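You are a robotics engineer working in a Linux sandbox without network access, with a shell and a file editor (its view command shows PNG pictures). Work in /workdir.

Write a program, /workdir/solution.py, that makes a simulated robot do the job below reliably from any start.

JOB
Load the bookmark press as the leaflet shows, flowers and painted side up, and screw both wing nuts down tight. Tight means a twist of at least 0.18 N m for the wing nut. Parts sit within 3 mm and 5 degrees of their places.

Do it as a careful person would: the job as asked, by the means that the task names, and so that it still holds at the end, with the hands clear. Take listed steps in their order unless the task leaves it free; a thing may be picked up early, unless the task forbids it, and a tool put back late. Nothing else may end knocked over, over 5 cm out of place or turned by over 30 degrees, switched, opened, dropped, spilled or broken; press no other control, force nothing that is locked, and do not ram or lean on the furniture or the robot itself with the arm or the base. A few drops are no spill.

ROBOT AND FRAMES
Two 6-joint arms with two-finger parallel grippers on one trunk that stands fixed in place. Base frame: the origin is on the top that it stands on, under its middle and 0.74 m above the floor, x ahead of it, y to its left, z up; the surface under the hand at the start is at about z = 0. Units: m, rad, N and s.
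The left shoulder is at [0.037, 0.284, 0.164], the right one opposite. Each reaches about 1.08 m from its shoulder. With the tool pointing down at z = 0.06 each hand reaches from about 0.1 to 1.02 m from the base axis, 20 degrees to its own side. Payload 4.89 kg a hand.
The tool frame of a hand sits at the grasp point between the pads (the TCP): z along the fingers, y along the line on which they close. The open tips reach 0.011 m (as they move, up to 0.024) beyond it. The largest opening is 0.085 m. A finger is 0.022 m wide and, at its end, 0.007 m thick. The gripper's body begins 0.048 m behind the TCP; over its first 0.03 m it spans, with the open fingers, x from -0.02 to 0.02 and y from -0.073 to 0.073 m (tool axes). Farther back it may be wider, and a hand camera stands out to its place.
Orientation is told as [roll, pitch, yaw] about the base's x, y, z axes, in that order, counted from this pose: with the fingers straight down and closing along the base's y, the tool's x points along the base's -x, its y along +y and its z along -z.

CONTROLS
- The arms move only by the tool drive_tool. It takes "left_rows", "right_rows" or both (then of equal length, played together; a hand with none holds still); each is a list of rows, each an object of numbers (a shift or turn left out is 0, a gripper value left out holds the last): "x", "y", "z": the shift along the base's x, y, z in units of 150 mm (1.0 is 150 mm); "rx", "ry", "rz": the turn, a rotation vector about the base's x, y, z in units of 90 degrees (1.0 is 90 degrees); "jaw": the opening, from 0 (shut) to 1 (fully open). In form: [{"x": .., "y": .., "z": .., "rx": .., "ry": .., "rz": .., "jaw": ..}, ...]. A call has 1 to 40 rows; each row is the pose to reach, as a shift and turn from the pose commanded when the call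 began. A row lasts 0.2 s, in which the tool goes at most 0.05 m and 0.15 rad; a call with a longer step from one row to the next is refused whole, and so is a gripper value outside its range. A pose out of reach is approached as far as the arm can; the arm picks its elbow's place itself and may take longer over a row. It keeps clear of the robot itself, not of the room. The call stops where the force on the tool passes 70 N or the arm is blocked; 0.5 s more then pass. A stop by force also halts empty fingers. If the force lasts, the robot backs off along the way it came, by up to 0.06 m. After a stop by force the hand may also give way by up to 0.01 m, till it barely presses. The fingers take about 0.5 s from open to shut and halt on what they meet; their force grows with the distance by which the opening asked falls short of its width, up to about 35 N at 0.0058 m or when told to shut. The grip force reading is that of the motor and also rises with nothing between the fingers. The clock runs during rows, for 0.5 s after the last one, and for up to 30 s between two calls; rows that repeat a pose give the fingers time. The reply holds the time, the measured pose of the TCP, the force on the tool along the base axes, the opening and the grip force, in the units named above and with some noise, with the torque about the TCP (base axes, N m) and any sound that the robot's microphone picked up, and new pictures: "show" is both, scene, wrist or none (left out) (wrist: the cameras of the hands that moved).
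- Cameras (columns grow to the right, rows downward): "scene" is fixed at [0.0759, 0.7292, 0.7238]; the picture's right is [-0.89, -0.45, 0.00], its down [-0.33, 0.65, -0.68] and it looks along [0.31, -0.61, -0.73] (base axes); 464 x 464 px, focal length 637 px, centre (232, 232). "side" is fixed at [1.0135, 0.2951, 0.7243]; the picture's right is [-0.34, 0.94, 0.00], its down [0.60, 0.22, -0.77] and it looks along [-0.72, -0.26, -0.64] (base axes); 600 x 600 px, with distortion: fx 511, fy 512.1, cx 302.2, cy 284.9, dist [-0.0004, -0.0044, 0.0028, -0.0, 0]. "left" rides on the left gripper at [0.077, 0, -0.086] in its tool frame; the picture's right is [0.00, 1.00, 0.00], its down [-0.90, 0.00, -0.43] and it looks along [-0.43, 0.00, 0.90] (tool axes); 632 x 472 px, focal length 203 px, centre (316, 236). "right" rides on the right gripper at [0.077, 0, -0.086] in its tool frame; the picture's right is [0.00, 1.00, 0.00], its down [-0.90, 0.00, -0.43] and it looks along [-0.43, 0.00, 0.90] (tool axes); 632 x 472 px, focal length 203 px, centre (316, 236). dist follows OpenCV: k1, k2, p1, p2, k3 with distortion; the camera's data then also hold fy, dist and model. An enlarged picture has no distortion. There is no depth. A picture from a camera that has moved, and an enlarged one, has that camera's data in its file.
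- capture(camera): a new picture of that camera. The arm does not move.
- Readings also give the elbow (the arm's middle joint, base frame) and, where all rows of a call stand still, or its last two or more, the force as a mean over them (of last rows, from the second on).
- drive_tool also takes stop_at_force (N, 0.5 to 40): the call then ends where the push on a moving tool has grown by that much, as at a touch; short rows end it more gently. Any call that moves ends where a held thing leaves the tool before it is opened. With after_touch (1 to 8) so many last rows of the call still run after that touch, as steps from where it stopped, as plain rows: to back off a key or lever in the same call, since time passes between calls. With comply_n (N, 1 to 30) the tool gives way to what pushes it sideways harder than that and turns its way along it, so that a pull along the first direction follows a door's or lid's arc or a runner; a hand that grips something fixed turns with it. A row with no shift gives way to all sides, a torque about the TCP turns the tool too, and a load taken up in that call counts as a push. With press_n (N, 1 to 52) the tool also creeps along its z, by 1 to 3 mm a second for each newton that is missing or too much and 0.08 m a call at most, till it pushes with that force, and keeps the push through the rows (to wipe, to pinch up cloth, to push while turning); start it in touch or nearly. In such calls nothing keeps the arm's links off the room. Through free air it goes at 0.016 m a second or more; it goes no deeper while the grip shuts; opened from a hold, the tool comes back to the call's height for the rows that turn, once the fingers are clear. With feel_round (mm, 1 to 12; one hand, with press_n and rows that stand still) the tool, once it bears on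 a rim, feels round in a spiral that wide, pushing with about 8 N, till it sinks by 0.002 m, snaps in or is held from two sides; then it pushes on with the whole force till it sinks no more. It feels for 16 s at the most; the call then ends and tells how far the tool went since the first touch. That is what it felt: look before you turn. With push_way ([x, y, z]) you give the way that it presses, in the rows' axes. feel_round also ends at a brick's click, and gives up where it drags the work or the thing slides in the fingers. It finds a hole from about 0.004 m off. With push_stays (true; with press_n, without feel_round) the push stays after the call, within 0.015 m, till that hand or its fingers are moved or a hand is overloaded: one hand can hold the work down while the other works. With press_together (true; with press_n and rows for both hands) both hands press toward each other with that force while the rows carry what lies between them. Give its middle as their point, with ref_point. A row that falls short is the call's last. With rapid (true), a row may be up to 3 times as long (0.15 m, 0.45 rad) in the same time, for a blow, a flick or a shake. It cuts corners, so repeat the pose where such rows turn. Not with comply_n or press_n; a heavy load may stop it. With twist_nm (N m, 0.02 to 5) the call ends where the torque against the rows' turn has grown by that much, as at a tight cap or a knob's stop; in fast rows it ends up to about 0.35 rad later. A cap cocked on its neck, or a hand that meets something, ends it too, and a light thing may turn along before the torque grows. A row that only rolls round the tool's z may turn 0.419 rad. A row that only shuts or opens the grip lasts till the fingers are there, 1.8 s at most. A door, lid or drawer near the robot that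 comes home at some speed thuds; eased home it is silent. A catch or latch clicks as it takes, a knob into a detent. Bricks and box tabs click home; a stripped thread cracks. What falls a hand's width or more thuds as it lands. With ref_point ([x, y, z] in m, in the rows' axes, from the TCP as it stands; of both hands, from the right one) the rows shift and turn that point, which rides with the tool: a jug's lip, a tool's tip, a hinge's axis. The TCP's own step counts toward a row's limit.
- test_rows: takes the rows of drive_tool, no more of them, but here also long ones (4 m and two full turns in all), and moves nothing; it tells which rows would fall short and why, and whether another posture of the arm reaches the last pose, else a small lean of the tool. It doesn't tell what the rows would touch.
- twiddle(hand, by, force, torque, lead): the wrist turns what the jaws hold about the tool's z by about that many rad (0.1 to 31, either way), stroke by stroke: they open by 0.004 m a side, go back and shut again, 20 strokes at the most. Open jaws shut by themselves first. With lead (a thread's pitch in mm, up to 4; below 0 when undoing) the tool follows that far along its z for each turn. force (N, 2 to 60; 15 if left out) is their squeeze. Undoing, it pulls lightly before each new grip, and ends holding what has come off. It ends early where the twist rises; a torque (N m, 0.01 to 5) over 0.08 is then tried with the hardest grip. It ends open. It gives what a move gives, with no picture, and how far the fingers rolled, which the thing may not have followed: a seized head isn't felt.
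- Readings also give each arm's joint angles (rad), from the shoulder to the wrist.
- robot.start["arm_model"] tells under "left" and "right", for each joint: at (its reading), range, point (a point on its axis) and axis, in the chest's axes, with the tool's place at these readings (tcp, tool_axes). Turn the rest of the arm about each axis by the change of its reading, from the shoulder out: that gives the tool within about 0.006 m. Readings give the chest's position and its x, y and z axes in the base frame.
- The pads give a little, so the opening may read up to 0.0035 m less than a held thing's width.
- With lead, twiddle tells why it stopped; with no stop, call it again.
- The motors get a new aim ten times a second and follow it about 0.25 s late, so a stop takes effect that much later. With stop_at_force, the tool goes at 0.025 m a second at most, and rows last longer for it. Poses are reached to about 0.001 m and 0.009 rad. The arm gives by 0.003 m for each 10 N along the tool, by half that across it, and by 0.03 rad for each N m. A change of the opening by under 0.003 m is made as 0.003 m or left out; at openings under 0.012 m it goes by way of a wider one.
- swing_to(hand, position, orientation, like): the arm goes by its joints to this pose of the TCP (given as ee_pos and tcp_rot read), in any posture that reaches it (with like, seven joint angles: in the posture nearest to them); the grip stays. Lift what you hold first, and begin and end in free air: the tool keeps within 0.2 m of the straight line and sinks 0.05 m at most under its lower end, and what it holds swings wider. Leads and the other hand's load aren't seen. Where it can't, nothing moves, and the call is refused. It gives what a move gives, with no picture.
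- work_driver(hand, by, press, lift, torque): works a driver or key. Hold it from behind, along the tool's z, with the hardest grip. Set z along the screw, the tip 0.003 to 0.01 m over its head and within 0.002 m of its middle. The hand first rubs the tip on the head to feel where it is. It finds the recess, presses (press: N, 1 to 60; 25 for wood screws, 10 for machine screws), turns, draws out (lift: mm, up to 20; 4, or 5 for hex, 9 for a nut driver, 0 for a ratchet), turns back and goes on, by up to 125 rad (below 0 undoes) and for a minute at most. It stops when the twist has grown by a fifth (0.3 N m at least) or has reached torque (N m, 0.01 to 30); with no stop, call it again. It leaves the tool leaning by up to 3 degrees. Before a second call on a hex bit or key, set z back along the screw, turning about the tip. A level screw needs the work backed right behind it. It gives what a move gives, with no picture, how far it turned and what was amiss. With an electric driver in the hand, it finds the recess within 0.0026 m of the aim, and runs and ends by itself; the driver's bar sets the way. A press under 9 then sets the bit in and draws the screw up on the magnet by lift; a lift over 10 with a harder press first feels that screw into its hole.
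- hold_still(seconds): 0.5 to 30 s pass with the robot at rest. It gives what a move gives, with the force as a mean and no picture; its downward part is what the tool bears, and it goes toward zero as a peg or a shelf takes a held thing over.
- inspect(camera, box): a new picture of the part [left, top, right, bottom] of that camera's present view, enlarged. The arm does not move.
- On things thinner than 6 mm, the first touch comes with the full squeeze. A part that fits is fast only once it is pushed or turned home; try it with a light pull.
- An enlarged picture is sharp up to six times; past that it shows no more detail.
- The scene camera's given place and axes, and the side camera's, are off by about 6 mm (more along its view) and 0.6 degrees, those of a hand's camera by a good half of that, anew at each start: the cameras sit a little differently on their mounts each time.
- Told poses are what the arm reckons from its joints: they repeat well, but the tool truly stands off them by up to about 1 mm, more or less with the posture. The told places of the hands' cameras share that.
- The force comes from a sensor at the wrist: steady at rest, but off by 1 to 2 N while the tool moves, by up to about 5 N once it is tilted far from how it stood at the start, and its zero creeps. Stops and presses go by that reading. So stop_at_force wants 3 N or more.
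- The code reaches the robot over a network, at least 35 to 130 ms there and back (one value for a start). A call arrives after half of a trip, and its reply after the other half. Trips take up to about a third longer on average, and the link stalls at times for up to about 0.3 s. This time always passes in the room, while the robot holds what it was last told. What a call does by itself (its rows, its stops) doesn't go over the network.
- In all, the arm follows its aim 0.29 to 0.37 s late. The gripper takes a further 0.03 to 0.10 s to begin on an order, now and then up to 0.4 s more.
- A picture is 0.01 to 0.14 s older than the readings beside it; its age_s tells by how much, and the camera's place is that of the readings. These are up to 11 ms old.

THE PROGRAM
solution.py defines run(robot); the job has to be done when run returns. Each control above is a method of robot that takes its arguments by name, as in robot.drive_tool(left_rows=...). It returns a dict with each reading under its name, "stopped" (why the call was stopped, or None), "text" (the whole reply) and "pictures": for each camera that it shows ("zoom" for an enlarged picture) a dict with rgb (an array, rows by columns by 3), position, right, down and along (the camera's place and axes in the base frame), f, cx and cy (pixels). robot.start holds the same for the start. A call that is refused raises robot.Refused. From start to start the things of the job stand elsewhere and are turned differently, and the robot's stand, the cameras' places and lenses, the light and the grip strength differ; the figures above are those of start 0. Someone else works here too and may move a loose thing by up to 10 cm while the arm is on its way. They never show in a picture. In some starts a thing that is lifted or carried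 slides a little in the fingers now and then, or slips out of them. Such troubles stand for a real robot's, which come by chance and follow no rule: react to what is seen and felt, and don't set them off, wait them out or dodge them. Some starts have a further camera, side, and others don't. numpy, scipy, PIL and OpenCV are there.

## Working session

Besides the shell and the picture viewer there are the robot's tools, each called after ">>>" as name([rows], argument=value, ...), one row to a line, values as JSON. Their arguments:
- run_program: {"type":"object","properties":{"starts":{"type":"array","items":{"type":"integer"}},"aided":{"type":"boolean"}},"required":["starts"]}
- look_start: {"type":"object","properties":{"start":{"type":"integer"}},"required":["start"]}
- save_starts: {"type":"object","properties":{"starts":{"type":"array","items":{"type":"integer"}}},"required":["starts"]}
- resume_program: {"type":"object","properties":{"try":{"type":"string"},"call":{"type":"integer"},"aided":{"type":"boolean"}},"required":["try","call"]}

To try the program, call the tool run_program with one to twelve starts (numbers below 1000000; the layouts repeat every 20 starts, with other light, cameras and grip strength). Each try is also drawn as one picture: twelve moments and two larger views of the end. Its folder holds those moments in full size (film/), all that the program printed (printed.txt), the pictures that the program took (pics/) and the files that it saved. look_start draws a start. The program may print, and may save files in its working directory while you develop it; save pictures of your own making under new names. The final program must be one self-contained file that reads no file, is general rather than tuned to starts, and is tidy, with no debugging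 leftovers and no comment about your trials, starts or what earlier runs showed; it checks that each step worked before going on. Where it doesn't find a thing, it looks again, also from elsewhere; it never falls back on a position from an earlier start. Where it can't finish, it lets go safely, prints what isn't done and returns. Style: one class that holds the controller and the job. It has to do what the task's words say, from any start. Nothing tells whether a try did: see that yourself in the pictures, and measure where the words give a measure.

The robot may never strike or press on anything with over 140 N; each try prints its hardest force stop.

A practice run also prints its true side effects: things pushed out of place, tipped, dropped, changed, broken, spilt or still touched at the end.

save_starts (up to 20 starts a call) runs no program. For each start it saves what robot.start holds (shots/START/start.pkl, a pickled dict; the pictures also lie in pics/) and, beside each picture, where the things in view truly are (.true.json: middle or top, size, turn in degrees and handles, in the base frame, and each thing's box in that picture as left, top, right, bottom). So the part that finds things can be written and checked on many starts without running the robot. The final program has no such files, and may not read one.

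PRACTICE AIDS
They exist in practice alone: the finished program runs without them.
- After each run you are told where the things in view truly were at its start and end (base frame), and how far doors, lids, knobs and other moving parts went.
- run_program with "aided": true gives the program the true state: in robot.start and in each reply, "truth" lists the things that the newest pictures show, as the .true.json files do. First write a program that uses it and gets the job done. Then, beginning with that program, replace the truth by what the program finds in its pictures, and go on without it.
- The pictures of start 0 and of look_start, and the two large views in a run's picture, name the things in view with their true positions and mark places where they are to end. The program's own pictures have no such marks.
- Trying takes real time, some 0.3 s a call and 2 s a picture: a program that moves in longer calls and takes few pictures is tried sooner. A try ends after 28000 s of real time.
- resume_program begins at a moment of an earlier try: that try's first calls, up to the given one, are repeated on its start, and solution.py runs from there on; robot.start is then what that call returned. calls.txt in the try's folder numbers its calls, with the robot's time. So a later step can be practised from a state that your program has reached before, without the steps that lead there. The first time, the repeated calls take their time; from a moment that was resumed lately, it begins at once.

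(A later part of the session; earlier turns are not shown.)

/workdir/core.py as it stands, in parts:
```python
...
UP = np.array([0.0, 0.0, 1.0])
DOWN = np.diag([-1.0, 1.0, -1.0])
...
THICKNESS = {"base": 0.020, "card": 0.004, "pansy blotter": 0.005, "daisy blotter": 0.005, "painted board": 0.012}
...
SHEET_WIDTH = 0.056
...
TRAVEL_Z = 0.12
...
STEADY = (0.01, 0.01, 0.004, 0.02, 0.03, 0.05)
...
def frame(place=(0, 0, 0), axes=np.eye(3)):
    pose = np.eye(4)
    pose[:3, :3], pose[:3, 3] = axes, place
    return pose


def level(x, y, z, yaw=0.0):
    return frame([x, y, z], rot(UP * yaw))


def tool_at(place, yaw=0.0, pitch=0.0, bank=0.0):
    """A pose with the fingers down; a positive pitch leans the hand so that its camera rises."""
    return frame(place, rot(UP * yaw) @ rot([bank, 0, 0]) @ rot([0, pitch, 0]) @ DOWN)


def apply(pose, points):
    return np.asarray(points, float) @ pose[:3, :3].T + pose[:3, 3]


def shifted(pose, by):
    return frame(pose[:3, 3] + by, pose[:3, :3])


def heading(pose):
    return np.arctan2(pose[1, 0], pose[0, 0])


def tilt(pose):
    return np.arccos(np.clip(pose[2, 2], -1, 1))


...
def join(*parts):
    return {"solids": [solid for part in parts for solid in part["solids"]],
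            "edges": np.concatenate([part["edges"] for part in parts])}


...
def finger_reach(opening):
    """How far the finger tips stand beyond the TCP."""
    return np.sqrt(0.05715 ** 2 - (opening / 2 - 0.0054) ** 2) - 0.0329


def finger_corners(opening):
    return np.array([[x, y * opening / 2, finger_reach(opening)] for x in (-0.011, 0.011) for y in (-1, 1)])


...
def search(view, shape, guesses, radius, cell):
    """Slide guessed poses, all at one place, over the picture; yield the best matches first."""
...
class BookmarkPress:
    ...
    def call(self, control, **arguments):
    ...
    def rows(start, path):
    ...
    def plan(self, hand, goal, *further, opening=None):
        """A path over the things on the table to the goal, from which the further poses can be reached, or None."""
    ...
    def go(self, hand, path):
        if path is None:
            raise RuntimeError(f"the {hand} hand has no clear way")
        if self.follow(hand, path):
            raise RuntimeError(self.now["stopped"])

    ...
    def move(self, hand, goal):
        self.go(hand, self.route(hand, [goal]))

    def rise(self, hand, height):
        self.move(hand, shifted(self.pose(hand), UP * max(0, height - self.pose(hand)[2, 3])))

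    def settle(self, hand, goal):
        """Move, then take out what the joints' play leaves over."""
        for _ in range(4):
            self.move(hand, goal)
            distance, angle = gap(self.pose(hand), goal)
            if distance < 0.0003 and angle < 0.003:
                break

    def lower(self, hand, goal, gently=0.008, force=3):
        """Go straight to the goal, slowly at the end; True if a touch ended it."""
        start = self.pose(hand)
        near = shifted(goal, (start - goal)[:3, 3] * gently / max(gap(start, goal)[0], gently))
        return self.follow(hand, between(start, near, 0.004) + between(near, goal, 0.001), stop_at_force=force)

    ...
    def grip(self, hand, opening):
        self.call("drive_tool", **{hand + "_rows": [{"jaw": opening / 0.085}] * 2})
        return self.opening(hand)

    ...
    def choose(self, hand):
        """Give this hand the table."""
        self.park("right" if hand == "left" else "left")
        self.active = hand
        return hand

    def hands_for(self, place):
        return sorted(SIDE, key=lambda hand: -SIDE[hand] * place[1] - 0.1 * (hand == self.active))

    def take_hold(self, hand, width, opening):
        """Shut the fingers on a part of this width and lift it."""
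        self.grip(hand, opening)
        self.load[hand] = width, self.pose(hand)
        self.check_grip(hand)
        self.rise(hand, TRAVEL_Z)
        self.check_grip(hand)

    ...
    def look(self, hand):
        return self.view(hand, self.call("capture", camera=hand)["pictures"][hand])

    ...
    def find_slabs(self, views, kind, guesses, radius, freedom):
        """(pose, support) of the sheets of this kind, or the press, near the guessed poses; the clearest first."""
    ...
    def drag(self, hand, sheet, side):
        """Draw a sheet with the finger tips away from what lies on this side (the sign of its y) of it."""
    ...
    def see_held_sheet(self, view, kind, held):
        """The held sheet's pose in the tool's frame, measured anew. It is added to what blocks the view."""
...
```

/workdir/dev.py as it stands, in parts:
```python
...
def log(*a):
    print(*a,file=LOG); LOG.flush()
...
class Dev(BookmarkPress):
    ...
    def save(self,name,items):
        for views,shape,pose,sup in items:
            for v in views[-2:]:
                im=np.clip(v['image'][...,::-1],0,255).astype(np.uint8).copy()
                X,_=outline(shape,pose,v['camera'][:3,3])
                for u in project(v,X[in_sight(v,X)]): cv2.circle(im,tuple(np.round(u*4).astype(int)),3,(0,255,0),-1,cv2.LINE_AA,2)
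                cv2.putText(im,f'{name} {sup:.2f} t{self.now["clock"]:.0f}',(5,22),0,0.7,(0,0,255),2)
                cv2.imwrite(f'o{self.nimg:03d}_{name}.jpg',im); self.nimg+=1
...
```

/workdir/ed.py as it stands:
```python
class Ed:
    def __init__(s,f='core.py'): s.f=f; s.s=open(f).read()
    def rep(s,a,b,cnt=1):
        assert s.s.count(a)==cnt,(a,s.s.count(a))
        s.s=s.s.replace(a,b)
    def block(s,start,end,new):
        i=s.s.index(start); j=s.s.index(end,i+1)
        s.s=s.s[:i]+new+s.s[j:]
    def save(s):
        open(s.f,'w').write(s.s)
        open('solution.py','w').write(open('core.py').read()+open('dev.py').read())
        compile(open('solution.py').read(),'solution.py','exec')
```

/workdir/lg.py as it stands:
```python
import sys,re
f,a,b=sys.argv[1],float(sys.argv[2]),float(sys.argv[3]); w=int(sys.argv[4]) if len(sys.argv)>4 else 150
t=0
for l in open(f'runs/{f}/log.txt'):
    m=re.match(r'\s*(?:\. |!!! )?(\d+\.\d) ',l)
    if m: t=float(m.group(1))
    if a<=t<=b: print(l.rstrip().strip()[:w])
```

```bash
cd /workdir; cat > dr.py <<'E'
import sys,re
for f in sys.argv[1:]:
    out=[];on=False;cur=''
    for l in open(f'runs/{f}/log.txt'):
        l=l.strip()
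        m=re.match(r'([\d.]+) take_sheet (\w+).*\[(.*)\]',l)
        if m:
            p=m.group(3).split(); cur=f"{float(m.group(1)):.0f} {m.group(2)[:3]} z{p[2]} {p[4]} "; on=True; continue
        if not on: continue
        if l.startswith('. ') and 'stop_at_force' in l: cur+='T' if 'row ' in l else 'f'
        if ' drag ' in l and not l.startswith('!!!'): cur+=' drag '
        if l.startswith('-> take_sheet'): on=False; out.append(cur+' OK')
        if l.startswith('!!!'): on=False; out.append(cur+' X '+l.split(None,3)[3][-32:])
    print(f,' | '.join(o for o in out if not o.endswith('t0.0 f OK') and not re.search(r't[01]\.\d f OK',o)))
E
python3 dr.py 025_start5 025_start6; grep HELD runs/025_start[56]/log.txt | cut -c22-110 | head -30
```

```text
025_start5 121 car z24.4 t0.4 T OK | 155 car z24.2 t0.7 T OK | 236 pan z32.7 t10.6 T OK | 278 pan z29.1 t0.1 T OK | 361 car z33.2 t0.4 T OK | 394 car z33.5 t0.5 T OK | 476 dai z38.1 t0.2 T OK | 510 dai z37.9 t0.2 T OK | 588 car z33.1 t11.9 f OK | 619 car z32.9 t11.2 f OK | 719 pai z53.5 t0.2 T OK | 752 pai z53.4 t0.3 T OK
025_start6 115 car z23.9 t0.5 Tf OK | 158 car z24.2 t0.9 T OK | 240 pan z29.1 t0.3 T OK | 271 pan z29.0 t0.3 T OK | 352 car z26.8 t0.2 T OK | 393 car z33.2 t0.1 T OK | 438 car z33.4 t0.5 T OK | 518 dai z26.2 t3.2 T OK | 554 dai z37.8 t0.1 T OK | 630 car z13.9 t21.6 TTTTTT drag T X left hand fell short of its goal | 748 car z13.6 t20.3 TTTTTT drag T X left hand fell short of its goal | 853 car z13.6 t20.2 TTTTTT drag T X left hand fell short of its goal | 964 car z4.5 t1.9 T X ded pose is now the measured one | 994 car z4.4 t1.4 T OK | 1026 car z4.3 t1.7 T OK | 1109 pai z22.2 t5.9 f OK | 1151 pai z16.8 t8.7 T X ded pose is now the measured one | 1178 pai z21.7 t21.8 T OK
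xt:HELD [0.1 0.1 0.3] [ 8.4  0.1 13.3] was [-0.2  0.   0.3] [ 8.  -0.2 13.4]
xt:HELD [ 0.3  0.4 -0.1] [ 8.1  0.2 15.7] was [ 0.4  0.3 -0. ] [ 8.1  0.4 16.4]
xt:HELD [ 0.7 -0.1  0.1] [ 8.   0.1 12.3] was [ 0.5 -0.1  0.1] [ 8.  -0.2 12.3]
xt:HELD [-0.1 -0.3 -0.1] [ 8.1  0.2 12.9] was [ 0.1 -0.  -0. ] [ 7.9 -0.4 12.1]
xt:HELD [-0.3  0.   0. ] [ 7.2  0.2 12.3] was [ 0.  -0.1 -0. ] [ 7.4  0.3 12.6]
xt:HELD [-0.2  0.5  0.1] [ 7.5  0.2 15.7] was [-0.1 -0.  -0.2] [ 7.5 -0.  15.4]
xt:HELD [-0.1  0.2  0. ] [ 7.9  0.2 12.3] was [-0.1  0.2 -0.2] [ 7.7 -0.2 12.1]
xt:HELD [-0.1  0.1 -0. ] [ 7.5  0.2 15. ] was [ 0.1 -0.3 -0.2] [ 7.5 -0.2 14.2]
xt:HELD [-0.5  0.2  0.1] [ 8.2  0.2 12.5] was [0.1 0.2 0.1] [ 8.1 -0.2 12.7]
xt:HELD [-0.3 -0.  -0.2] [ 7.9  0.2 13.4] was [-0.2 -0.1 -0.2] [ 7.9  0.  13.3]
xt:HELD [ 0.3 -0.1 -0.2] [8.5 0.1 4.9] was [ 0.3  0.  -0.1] [8.5 0.5 4.6]
xt:HELD [-0.6  0.5 -0.1] [8.  0.3 8.5] was [-0.4  0.3 -0.1] [8.  0.1 7.9]
xt:HELD [0.5 0.  0.1] [ 8.  -0.4 12.1] was [ 0.1 -0.   0.2] [ 7.7  0.2 12.2]
xt:HELD [-0.5 -0.9 -0. ] [-45.3  -0.4  12.9] was [-0.3 -0.2 -0.1] [-45.5  -0.3  13. ]
xt:HELD [-0.  -0.3  0. ] [ 8.7 -0.4 12.6] was [-0.1 -0.3 -0.1] [ 8.5 -0.  12.3]
xt:HELD [ 0.   0.2 -0.1] [ 7.9 -0.4 15.1] was [-0.   0.2 -0.1] [ 8.   0.7 14.5]
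xt:HELD [-0.4 -0.3 -0.1] [ 7.7 -0.1 11.9] was [-0.4 -0.1 -0.2] [ 8.1 -0.1 12.3]
xt:HELD [-0.7 -0.3  0.1] [ 7.6 -0.2 15.7] was [-0.1 -0.3  0.2] [ 7.8 -0.  16.6]
xt:HELD [ 0.4  0.1 -0.1] [ 7.6 -0.2 12.4] was [-0.1  0.1 -0. ] [ 7.7  0.7 12.3]
xt:HELD [-0.1 -0.1  0.1] [ 7.9 -0.3 14.9] was [-0.1 -0.  -0. ] [ 8.   0.  14.7]
xt:HELD [ 0.3  0.1 -0.3] [ 8.4 -0.2 12.6] was [-0.2 -0.1 -0.3] [ 8.5  0.2 13.1]
xt:HELD [-0.1 -0.1  0.3] [ 8.4 -0.2 16.1] was [-0.2 -0.2  0.2] [ 8.1 -0.3 16.2]
xt:HELD [-0.  -0.4 -0. ] [ 8.9 -0.3  5.3] was [ 0.  -0.2 -0.2] [ 8.3 -0.7  4.9]
xt:HELD [-0.4 -0.4  0.6] [-45.8   0.1   5.7] was [ 0.2 -0.2  0.5] [-45.4   0.8   5. ]
```

```bash
cd /workdir; python3 - <<'E'
from ed import Ed
e=Ed()
e.block('''    def drag(self, hand, sheet, side):''','''    def see_held_sheet(''','''    def drag(self, sheet, toward_obstacle):
        """Press the finger tips on a sheet's edge and draw it off, or away from, what it lies against."""
        hand, side = self.choose(self.hands_for(sheet[:3, 3])[0]), np.sign(toward_obstacle @ sheet[:3, 1])
        self.rise(hand, TRAVEL_Z)
        self.grip(hand, 0.012)
        spot = apply(sheet, [0, side * 0.014, 0]) + UP * (finger_reach(0.012) + 0.011 * abs(sheet[2, 1]))
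        touches = [tool_at(spot, heading(sheet) + turn) for turn in (np.pi / 2, -np.pi / 2)]
        self.go(hand, next(filter(None, (self.plan(hand, shifted(touch, 0.015 * UP), touch) for touch in touches)), None))
        if self.lower(hand, shifted(self.pose(hand), -0.025 * UP), 0.018):
            way = -side * level(0, 0, 0, heading(sheet))[:3, 1]
            stroke = [shifted(self.pose(hand), way * far) for far in np.r_[0, 0, 0, 0:0.026:0.002, [0.026] * 12]]
            for _ in range(2):
                self.call("drive_tool", **{hand + "_rows": self.rows(stroke[0], stroke)}, press_n=5)
        self.last_place = self.pose(hand)[:3, 3]

    def take_sheet(self, kind, sheet):
        """Pinch a sheet by its long edges and lift it. Returns the hand and the sheet's pose in the tool's frame.

        The open finger tips feel for room beside the sheet first; if there is none, it is drawn clear.
        """
        def pinch(short):
            return sheet @ frame([along, 0, finger_reach(opening) - THICKNESS[kind] - 0.0026 + short], DOWN)

        def look_again():
            for pose, _ in self.find_slabs([self.look(hand)], kind, [sheet], 0.008, STEADY)[:1]:
                return pose if tilt(pose) > 0.03 else level(*pose[:3, 3], heading(pose))
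            raise RuntimeError(f"the {kind} is no longer where it was")

        opening, bank, blocked = 0.064, abs(sheet[2, 1]), None
        for hand in self.hands_for(sheet[:3, 3]):
            self.grip(self.choose(hand), opening)
            for along in (0.008, -0.045, 0.045)[:1 if bank > 0.1 else 3]:
                for turn in (0, np.pi):
                    sheet = sheet @ level(0, 0, 0, turn)
                    path = self.plan(hand, pinch(0.05), pinch(0))
                    if path:
                        break
                else:
                    continue
                self.go(hand, path)
                sheet = look_again()
                self.settle(hand, pinch(0.02))
                unloaded = np.array(self.now[hand + "_moment"])
                self.lower(hand, pinch(0), 0.012)
                if apply(inv(sheet) @ self.pose(hand), finger_corners(opening))[:, 2].max() < -0.0022 - 0.007 * bank:
                    self.move(hand, self.pose(hand) @ frame([0, 0, finger_reach(opening) - finger_reach(SHEET_WIDTH)]))
                    held = inv(self.pose(hand)) @ sheet
                    self.take_hold(hand, SHEET_WIDTH, SHEET_WIDTH - 0.007)
                    return hand, held
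                blocked = np.cross(UP, self.now[hand + "_moment"] - unloaded)
                self.move(hand, pinch(0.05))
            if blocked is not None:
                break
        self.drag(sheet, UP if bank > 0.1 else (self.press - sheet)[:3, 3] * [1, 1, 0] if blocked is None else blocked)
        raise RuntimeError(f"the fingers found no room beside the {kind}")

''')
e.save()
E
cat core.py dev.py exp_drop2.py > solution.py
```

```text
(no output)
```

>>> run_program(starts=[1,8,10,12], aided=true)

```text
start 1: the program ran to its end; ended at 651 s after 346 calls; force stops 0; side effects: none; picture: runs/026_start1/film.png
truly, at the start (base frame, m): bookmark press base middle [0.302, 0.061, 0.031], turned -112.0 degrees; corrugated card middle [0.313, 0.275, 0.021], turned 0.0 degrees; pansy blotter middle [0.334, -0.338, 0.022], turned 4.0 degrees; corrugated card middle [0.329, -0.254, 0.021], turned 4.0 degrees; daisy blotter middle [0.314, 0.443, 0.022], turned 0.0 degrees; corrugated card middle [0.314, 0.359, 0.021], turned 0.0 degrees; painted press board middle [0.324, -0.17, 0.025], turned 4.0 degrees; wing nut middle [0.102, 0.225, 0.007], turned -131.0 degrees; wing nut middle [0.37, -0.081, 0.007], turned 98.0 degrees; bookmark press leaflet middle [0.563, 0.036, 0.133], turned -88.0 degrees; pencil sharpener crank middle [0.887, -0.21, 0.119], turned to -0.0 degrees (shut 0.0, open 360.0); brush washer plug middle [0.774, 0.2, 0.06], turned 90.0 degrees; card rest board middle [0.281, 0.359, 0.01], turned -90.0 degrees; paint tube middle [0.89, -0.07, 0.064], turned 80.0 degrees; brush washer cord middle [0.813, 0.195, 0.009]; bud vase middle [0.8, 0.0, 0.067], turned 0.0 degrees
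truly, at the end (base frame, m): bookmark press base middle [0.302, 0.061, 0.031], turned -112.0 degrees; corrugated card middle [0.313, 0.275, 0.021], turned 0.0 degrees; pansy blotter middle [0.334, -0.338, 0.022], turned 4.0 degrees; corrugated card middle [0.352, 0.032, 0.013], turned 67.0 degrees; daisy blotter middle [0.314, 0.443, 0.022], turned 0.0 degrees; corrugated card middle [0.314, 0.359, 0.021], turned 0.0 degrees; painted press board middle [0.323, -0.17, 0.025], turned 4.0 degrees; wing nut middle [0.102, 0.225, 0.007], turned -131.0 degrees; wing nut middle [0.37, -0.081, 0.007], turned 98.0 degrees
truly, parts that move: pencil sharpener crank turns from 0 (shut) to 360 (open) degrees: -0 at the start, -0 to -0 on the way, -0 at the end
Stopped: the fingers found no room beside the card.
Not done: lay the card, lay the pansy blotter, lay the card, lay the daisy blotter, lay the card, lay the painted board, screw a wing nut tight, screw a wing nut tight.
195 take_sheet: the fingers found no room beside the card; 258 take_sheet: the fingers found no room beside the card; 321 take_sheet: the fingers found no room beside the card; 384 take_sheet: the fingers found no room beside the card; 448 take_sheet: the fingers found no room beside the card; 511 take_sheet: the fingers found no room beside the card; 574 take_sheet: the fingers found no room beside the card; 638 take_sheet: the fingers found no room beside the card

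start 8: the program ran to its end; ended at 1145 s after 766 calls; force stops 0; side effects: none; picture: runs/026_start8/film.png
truly, at the start (base frame, m): bookmark press base middle [0.261, -0.128, 0.031], turned -155.0 degrees; corrugated card middle [0.332, 0.104, 0.021], turned 6.0 degrees; pansy blotter middle [0.317, -0.481, 0.022], turned -6.0 degrees; corrugated card middle [0.325, -0.397, 0.021], turned -6.0 degrees; daisy blotter middle [0.316, 0.271, 0.022], turned 6.0 degrees; corrugated card middle [0.324, 0.187, 0.021], turned 6.0 degrees; painted press board middle [0.333, -0.313, 0.025], turned -6.0 degrees; wing nut middle [0.361, 0.004, 0.007], turned -10.0 degrees; wing nut middle [0.196, -0.42, 0.016], turned -82.0 degrees; bookmark press leaflet middle [0.568, -0.1, 0.133], turned -91.0 degrees; brush washer plug middle [0.774, 0.05, 0.06], turned 90.0 degrees; card rest board middle [0.291, 0.184, 0.01], turned -84.0 degrees; bud vase middle [0.8, -0.15, 0.067], turned 0.0 degrees; brush washer cord middle [0.813, 0.045, 0.009]; lid rest board middle [0.505, 0.0, -0.164], turned -90.0 degrees
truly, at the end (base frame, m): bookmark press base middle [0.26, -0.127, 0.031], turned -155.0 degrees; corrugated card middle [0.26, -0.127, 0.031], turned 25.0 degrees; pansy blotter middle [0.26, -0.126, 0.026], turned 24.0 degrees; corrugated card middle [0.26, -0.127, 0.022], turned 24.0 degrees; daisy blotter middle [0.26, -0.126, 0.035], turned 25.0 degrees; corrugated card middle [0.27, -0.189, 0.012], turned 25.0 degrees; painted press board middle [0.333, -0.313, 0.025], turned -6.0 degrees; wing nut middle [0.361, 0.004, 0.007], turned -10.0 degrees; wing nut middle [0.196, -0.418, 0.016], turned -82.0 degrees
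truly, parts that move: pencil sharpener shavings tray slides from 0 (shut) to 55 (open) mm: 0 at the start, 0 to 0 on the way, 0 at the end
Stopped: the fingers found no room beside the card.
Not done: lay the card, lay the painted board, screw a wing nut tight, screw a wing nut tight.
730 take_sheet: the fingers found no room beside the card; 788 take_sheet: the fingers found no room beside the card; 846 take_sheet: the fingers found no room beside the card; 901 take_sheet: the fingers found no room beside the card; 959 take_sheet: the fingers found no room beside the card; 1018 take_sheet: the fingers found no room beside the card; 1076 take_sheet: the fingers found no room beside the card; 1134 take_sheet: the fingers found no room beside the card

start 10: the program ran to its end; ended at 481 s after 351 calls; force stops 0; side effects: none; picture: runs/026_start10/film.png
truly, at the start (base frame, m): bookmark press base middle [0.354, 0.027, 0.031], turned -56.0 degrees; corrugated card middle [0.316, 0.258, 0.021], turned -11.0 degrees; pansy blotter middle [0.383, -0.304, 0.022], turned 3.0 degrees; corrugated card middle [0.378, -0.22, 0.021], turned 3.0 degrees; daisy blotter middle [0.349, 0.423, 0.022], turned -11.0 degrees; corrugated card middle [0.333, 0.34, 0.021], turned -11.0 degrees; painted press board middle [0.373, -0.136, 0.025], turned 3.0 degrees; wing nut middle [0.266, 0.159, 0.007], turned -109.0 degrees; wing nut middle [0.164, -0.162, 0.007], turned 48.0 degrees; bookmark press leaflet middle [0.612, 0.075, 0.133], turned -89.0 degrees; brush washer plug middle [0.824, 0.2, 0.06], turned 90.0 degrees; pencil sharpener crank middle [0.937, -0.21, 0.119], turned to -0.0 degrees (shut 0.0, open 360.0); pencil sharpener shavings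 tray middle [0.876, -0.21, 0.021], slid to 0.0 (shut 0.0, open 0.055); blotter rest board middle [0.345, -0.222, 0.01], turned -87.0 degrees; brush washer cord middle [0.863, 0.195, 0.009]
truly, at the end (base frame, m): bookmark press base middle [0.354, 0.027, 0.031], turned -56.0 degrees; corrugated card middle [0.316, 0.258, 0.021], turned -11.0 degrees; pansy blotter middle [0.392, -0.077, 0.021], turned 3.0 degrees; corrugated card middle [0.354, 0.027, 0.022], turned -55.0 degrees; daisy blotter middle [0.349, 0.423, 0.022], turned -11.0 degrees; corrugated card middle [0.333, 0.34, 0.021], turned -11.0 degrees; painted press board middle [0.373, -0.136, 0.025], turned 3.0 degrees; wing nut middle [0.266, 0.159, 0.007], turned -109.0 degrees; wing nut middle [0.164, -0.162, 0.007], turned 48.0 degrees
truly, parts that move: pencil sharpener crank turns from 0 (shut) to 360 (open) degrees: -0 at the start, -0 to -0 on the way, -0 at the end; pencil sharpener shavings tray slides from 0 (shut) to 55 (open) mm: 0 at the start, 0 to 0 on the way, 0 at the end
Stopped: the left hand has no clear way.
Not done: lay the pansy blotter, lay the card, lay the daisy blotter, lay the card, lay the painted board, screw a wing nut tight, screw a wing nut tight.
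302 drag: the left hand has no clear way; 333 drag: the left hand has no clear way; 356 drag: the left hand has no clear way; 388 drag: the left hand has no clear way; 410 drag: the left hand has no clear way; 432 drag: the left hand has no clear way; 453 drag: the left hand has no clear way; 475 drag: the left hand has no clear way

start 12: the program ran to its end; ended at 1131 s after 822 calls; force stops 0; side effects: none; picture: runs/026_start12/film.png
truly, at the start (base frame, m): bookmark press base middle [0.363, 0.03, 0.031], turned -86.0 degrees; corrugated card middle [0.347, 0.245, 0.021], turned 12.0 degrees; pansy blotter middle [0.388, -0.319, 0.022], turned 0.0 degrees; corrugated card middle [0.388, -0.235, 0.021], turned 0.0 degrees; daisy blotter middle [0.312, 0.409, 0.022], turned 12.0 degrees; corrugated card middle [0.329, 0.327, 0.021], turned 12.0 degrees; painted press board middle [0.388, -0.151, 0.025], turned 0.0 degrees; wing nut middle [0.256, 0.118, 0.007], turned 113.0 degrees; wing nut middle [0.194, -0.157, 0.007], turned 83.0 degrees; bookmark press leaflet middle [0.609, 0.078, 0.133], turned -89.0 degrees; pencil sharpener crank middle [0.937, -0.21, 0.119], turned to -0.0 degrees (shut 0.0, open 360.0); blotter rest board middle [0.355, -0.235, 0.01], turned -90.0 degrees; bud vase middle [0.85, 0.0, 0.067], turned 0.0 degrees; brush washer bowl middle [0.96, 0.202, 0.083], turned 90.0 degrees; brush washer scrub mat middle [0.96, 0.2, 0.057], turned to -0.0 degrees (shut 0.0, open 360.0); paint tube middle [0.94, -0.01, 0.064], turned 90.0 degrees
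truly, at the end (base frame, m): bookmark press base middle [0.363, 0.028, 0.031], turned -85.0 degrees; corrugated card middle [0.506, 0.066, 0.002], turned 92.0 degrees; pansy blotter middle [0.363, 0.028, 0.026], turned -85.0 degrees; corrugated card middle [0.363, 0.029, 0.022], turned -86.0 degrees; daisy blotter middle [0.363, 0.028, 0.035], turned 94.0 degrees; corrugated card middle [0.362, 0.029, 0.031], turned -85.0 degrees; painted press board middle [0.388, -0.151, 0.025], turned 0.0 degrees; wing nut middle [0.256, 0.118, 0.007], turned 113.0 degrees; wing nut middle [0.194, -0.157, 0.007], turned 83.0 degrees
truly, parts that move: pencil sharpener crank turns from 0 (shut) to 360 (open) degrees: -0 at the start, -0 to -0 on the way, -0 at the end; brush washer scrub mat turns from 0 (shut) to 360 (open) degrees: -0 at the start, -0 to -0 on the way, -0 at the end
Stopped: the left hand has no clear way.
Not done: lay the card, lay the painted board, screw a wing nut tight, screw a wing nut tight.
511 take_sheet: the fingers found no room beside the daisy blotter; 574 take_sheet: the fingers found no room beside the daisy blotter; 642 take_sheet: the fingers found no room beside the daisy blotter; 850 take_sheet: the fingers found no room beside the card; 937 take_sheet: the fingers found no room beside the card; 978 take_sheet: the fingers found no room beside the card; 1021 take_sheet: the fingers found no room beside the card; 1044 drag: the left hand has no clear way; 1074 take_sheet: the fingers found no room beside the card; 1104 take_sheet: the fingers found no room beside the card; 1125 drag: the left hand has no clear way
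```

```bash
cd /workdir; python3 lg.py 026_start1 148 260 170 | grep -v "^-> find_slabs" | head -24; echo; python3 lg.py 026_start12 455 660 170 | grep -E "TRUTH|press_n|drag|find_sheet  " | head -30;  python3 lg.py 026_start12 800 1050 170 | grep -E "TRUTH|press_n|drag|find_sheet  " | head -30; echo;  python3 lg.py 026_start10 270 335 170 | grep -v "^-> find_slabs" | head
```

```text
. 166.0 {'stop_at_force': 3} row 10 (left hand): F by as muc [0.3596, 0.0369, 0.0312] 1.183 F [-0.3, 0.8, 0.9] Mz 0.05 w 0.0644 []
167.3 drag [350.3 32.5 14.6 h67.6 t24.1] [0. 0. 1.]
. 182.8 {'stop_at_force': 3} row 14 (left hand): F by as muc [0.3384, 0.0374, 0.0478] 2.753 F [0.3, 0.1, 0.5] Mz 0.0 w 0.0116 []
. 189.1 {'press_n': 5}  [0.363, 0.0277, 0.0383] 2.753 F [-0.8, 0.5, 6.0] Mz -0.01 w 0.0116 []
. 195.3 {'press_n': 5}  [0.3868, 0.0176, 0.0254] 2.753 F [0.2, -0.1, -0.4] Mz 0.02 w 0.0116 []
!!! 195.3 take_sheet the fingers found no room beside the card
199.1 lay card
199.1 find_sheet card
TRUTH corrugated card (0.35, 0.032, 0.013) 68.0 24
-> find_sheet  [350.8 32.5 14.8 h67.8 t22.8]
211.9 take_sheet card [350.8 32.5 14.8 h67.8 t22.8]
. 228.6 {'stop_at_force': 3} row 12 (left hand): F by as muc [0.36, 0.0367, 0.0308] 1.182 F [0.1, 0.0, 1.1] Mz 0.04 w 0.0644 []
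229.9 drag [351.1 32.2 15.1 h67.7 t22.9] [0. 0. 1.]
. 245.4 {'stop_at_force': 3} row 14 (left hand): F by as muc [0.3391, 0.0369, 0.0486] 2.754 F [-0.3, -0.7, 0.9] Mz 0.01 w 0.0116 []
. 251.6 {'press_n': 5}  [0.3637, 0.0268, 0.0381] 2.754 F [-0.8, 0.5, 3.2] Mz 0.0 w 0.0116 []
. 257.9 {'press_n': 5}  [0.3876, 0.0168, 0.0241] 2.754 F [-1.4, 1.0, 5.1] Mz -0.02 w 0.0116 []
!!! 257.9 take_sheet the fingers found no room beside the card

TRUTH daisy blotter (0.358, 0.168, 0.003) 8.0 0
-> find_sheet  [358.1 168.1 5.2 h7.6 t0.2]
487.6 drag [358.1 168.1 5.2 h7.6 t0.2] [ 0.0049 -0.1385 -0.    ]
. 504.5 {'press_n': 5}  [0.3566, 0.1795, 0.0293] 1.7 F [-0.5, -0.5, 3.4] Mz 0.01 w 0.012 []
. 510.8 {'press_n': 5}  [0.3545, 0.2044, 0.0292] 1.7 F [2.2, -4.4, 7.2] Mz -0.03 w 0.012 []
TRUTH corrugated card (0.349, 0.255, 0.021) 13.0 0
TRUTH daisy blotter (0.356, 0.185, 0.003) 13.0 0
-> find_sheet  [356.6 185.5 5.1 h12.7 t1.1]
551.7 drag [356.7 185.5 5.0 h12.7 t0.0] [-0.07 -0.49  0.  ]
. 567.9 {'press_n': 5}  [0.3535, 0.1975, 0.0292] 1.791 F [-0.5, -1.5, 3.9] Mz 0.0 w 0.0123 []
. 574.2 {'press_n': 5}  [0.3529, 0.2195, 0.0293] 1.785 F [12.6, -12.6, 3.9] Mz -0.15 w 0.014 []
TRUTH corrugated card (0.361, 0.274, 0.023) 18.0 1
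TRUTH daisy blotter (0.358, 0.2, 0.003) 16.0 0
-> find_sheet  [358.5 200.0 5.4 h16.0 t0.6]
TRUTH corrugated card (0.362, 0.275, 0.023) 18.0 1
TRUTH daisy blotter (0.359, 0.2, 0.003) 16.0 0
TRUTH corrugated card (0.363, 0.275, 0.023) 18.0 1
618.9 drag [358.8 199.6 4.9 h16.1 t0.0] [-0.02  0.08  0.  ]
. 635.3 {'press_n': 5}  [0.3622, 0.1879, 0.0294] 1.847 F [-1.9, 2.1, 4.4] Mz -0.04 w 0.0116 []
. 641.6 {'press_n': 5}  [0.3696, 0.1627, 0.0291] 1.847 F [-2.1, 2.4, 4.1] Mz -0.04 w 0.0116 []
TRUTH corrugated card (0.37, 0.275, 0.023) 20.0 1
TRUTH daisy blotter (0.367, 0.175, 0.003) 5.0 0
-> find_sheet  [367.8 175.2 5.2 h4.5 t0.1]
828.0 drag [376.3 195.2 4.1 h16.4 t0.0] [ 0.01  0.02 -0.  ]
. 844.2 {'press_n': 5}  [0.3797, 0.1843, 0.0283] 1.862 F [-1.7, 0.9, 6.0] Mz 0.0 w 0.0116 []
. 850.5 {'press_n': 5}  [0.387, 0.1591, 0.0283] 1.862 F [-2.0, 2.1, 6.8] Mz 0.02 w 0.0116 []
TRUTH bookmark press base (0.363, 0.028, 0.031) -85.0 0
TRUTH corrugated card (0.389, 0.164, 0.002) 9.0 0
TRUTH pansy blotter (0.363, 0.028, 0.026) -85.0 0
TRUTH corrugated card (0.363, 0.029, 0.022) -86.0 0
TRUTH daisy blotter (0.363, 0.028, 0.035) 94.0 0
TRUTH corrugated card (0.362, 0.029, 0.031) -85.0 0
-> find_sheet  [388.8 164.0 4.2 h8.8 t1.3]
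TRUTH corrugated card (0.433, 0.057, 0.012) 104.0 22
-> find_sheet  [434.2 56.9 14.2 h-76.4 t21.0]
924.5 drag [433.7 57.1 13.8 h-76.3 t21.3] [0. 0. 1.]
TRUTH corrugated card (0.435, 0.058, 0.002) 101.0 0
-> find_sheet  [435.2 58.2 3.6 h-78.7 t0.2]
955.7 drag [435.2 58.2 3.6 h-78.7 t0.2] [-0.0722 -0.0288 -0.    ]
. 972.0 {'press_n': 5}  [0.4464, 0.0606, 0.0283] 0.199 F [-3.0, -0.5, 4.9] Mz -0.02 w 0.0116 []
. 978.4 {'press_n': 5}  [0.4721, 0.0656, 0.0284] 0.199 F [-2.2, 0.1, 3.1] Mz -0.02 w 0.0116 []
TRUTH corrugated card (0.483, 0.065, 0.002) 96.0 0
-> find_sheet  [481.9 65.2 4.6 h-83.9 t4.4]
998.3 drag [481.9 65.2 4.6 h-83.9 t4.4] [-0.1189 -0.0359 -0.    ]
. 1014.7 {'press_n': 5}  [0.4948, 0.0666, 0.0284] 0.106 F [-3.0, -0.1, 3.6] Mz -0.03 w 0.012 []
. 1021.0 {'press_n': 5}  [0.5207, 0.0688, 0.0283] 0.104 F [-3.5, 0.7, 6.0] Mz -0.03 w 0.012 []
TRUTH corrugated card (0.506, 0.066, 0.002) 92.0 0
-> find_sheet  [505.2 65.5 5.0 h-87.7 t12.1]
1040.7 drag [505.2 65.5 5.0 h-87.7 t12.1] [0. 0. 1.]
!!! 1043.5 drag the left hand has no clear way
-> find_sheet  [503.1 65.2 13.3 h-86.6 t13.1]

!!! 270.6 lay D
272.9 lay pansy blotter
TRUTH pansy blotter (0.392, -0.077, 0.021) 3.0 44
276.6 find_sheet pansy blotter
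-> find_sheet  [530.8 27.6 32.4 h90.9 t33.6]
283.5 take_sheet pansy blotter [530.8 27.6 32.4 h90.9 t33.6]
299.2 drag [530.8 27.6 32.4 h90.9 t33.6] [0. 0. 1.]
!!! 302.1 drag the left hand has no clear way
305.9 lay pansy blotter
305.9 find_sheet pansy blotter
```

```bash
cd /workdir; for d in runs/0{0[5-9],1,2}*; do [ -f $d/log.txt ] && grep -H -E "left the tool|does not hold" $d/log.txt | grep -v '!!!.*left the tool' | cut -c6-175 | sed 's/  */ /g; s/log.txt://; s/the held thing left the tool/LEFT/'; done | head -40; ls runs | sed 's/.*_start//' | sort -n | uniq -c | awk '{printf "%s:%s ",$2,$1}'
```

```text
020_start0/ . 262.7 {} stopped in row 9 (left hand): LEFT; the commanded pose is now the measured one [0.3296, 0.0277, 0.1202] -0.66 F
021_start0/ . 412.6 {} row 5 (right hand): LEFT [0.3482, -0.0963, 0.1195] -0.543 F [-0.1, 0.1, 0.9] Mz -0.01 w 0.0496 []
021_start2/ !!! 247.6 take_sheet the left hand does not hold its part
021_start2/ !!! 269.6 take_sheet the left hand does not hold its part
021_start2/ !!! 314.3 take_sheet the left hand does not hold its part
021_start2/ !!! 359.2 take_sheet the left hand does not hold its part
023_start0/ . 285.9 {} row 4 (left hand): LEFT [0.3547, 0.3339, 0.1197] -0.122 F [-0.3, 0.5, -0.3] Mz 0.0 w 0.0488 []
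023_start0/ . 320.7 {} row 15 (left hand): LEFT [0.3286, 0.0469, 0.0899] 0.323 F [0.4, -0.4, 0.4] Mz 0.01 w 0.0496 []
024_start2/ . 242.4 {} row 10 (left hand): LEFT [0.3927, 0.0998, 0.1198] 0.204 F [0.2, 0.0, -0.3] Mz 0.0 w 0.0487 []
024_start2/ !!! 341.6 take_sheet the left hand does not hold its part
025_start6/ . 423.8 {} row 11 (right hand): LEFT [0.3491, -0.0335, 0.1196] 0.635 F [0.0, -0.8, -0.8] Mz 0.0 w 0.0473 []
025_start6/ . 982.2 {} row 4 (left hand): LEFT [0.3182, 0.1054, 0.1199] 0.22 F [-0.3, 0.8, -0.3] Mz -0.03 w 0.0473 []
025_start6/ . 1165.8 {} row 4 (right hand): LEFT [0.3166, -0.1862, 0.1199] -0.03 F [-0.1, 0.2, 0.2] Mz -0.01 w 0.0475 []
025_start8/ . 505.0 {} row 2 (right hand): LEFT [0.2878, -0.1818, 0.0814] 0.424 F [-0.2, 0.7, 0.4] Mz 0.01 w 0.0488 []
025_start8/ . 534.7 {} row 2 (right hand): LEFT [0.289, -0.1833, 0.0356] 0.431 F [-2.0, 2.1, 6.3] Mz 0.03 w 0.0471 []
025_start8/ !!! 534.7 take_sheet the right hand does not hold its part
0:20 1:4 2:4 3:2 4:2 5:4 6:3 7:3 8:4 9:2 10:3 11:1 12:5 13:1 14:1 15:1 16:1 17:1 18:1 19:1 
```

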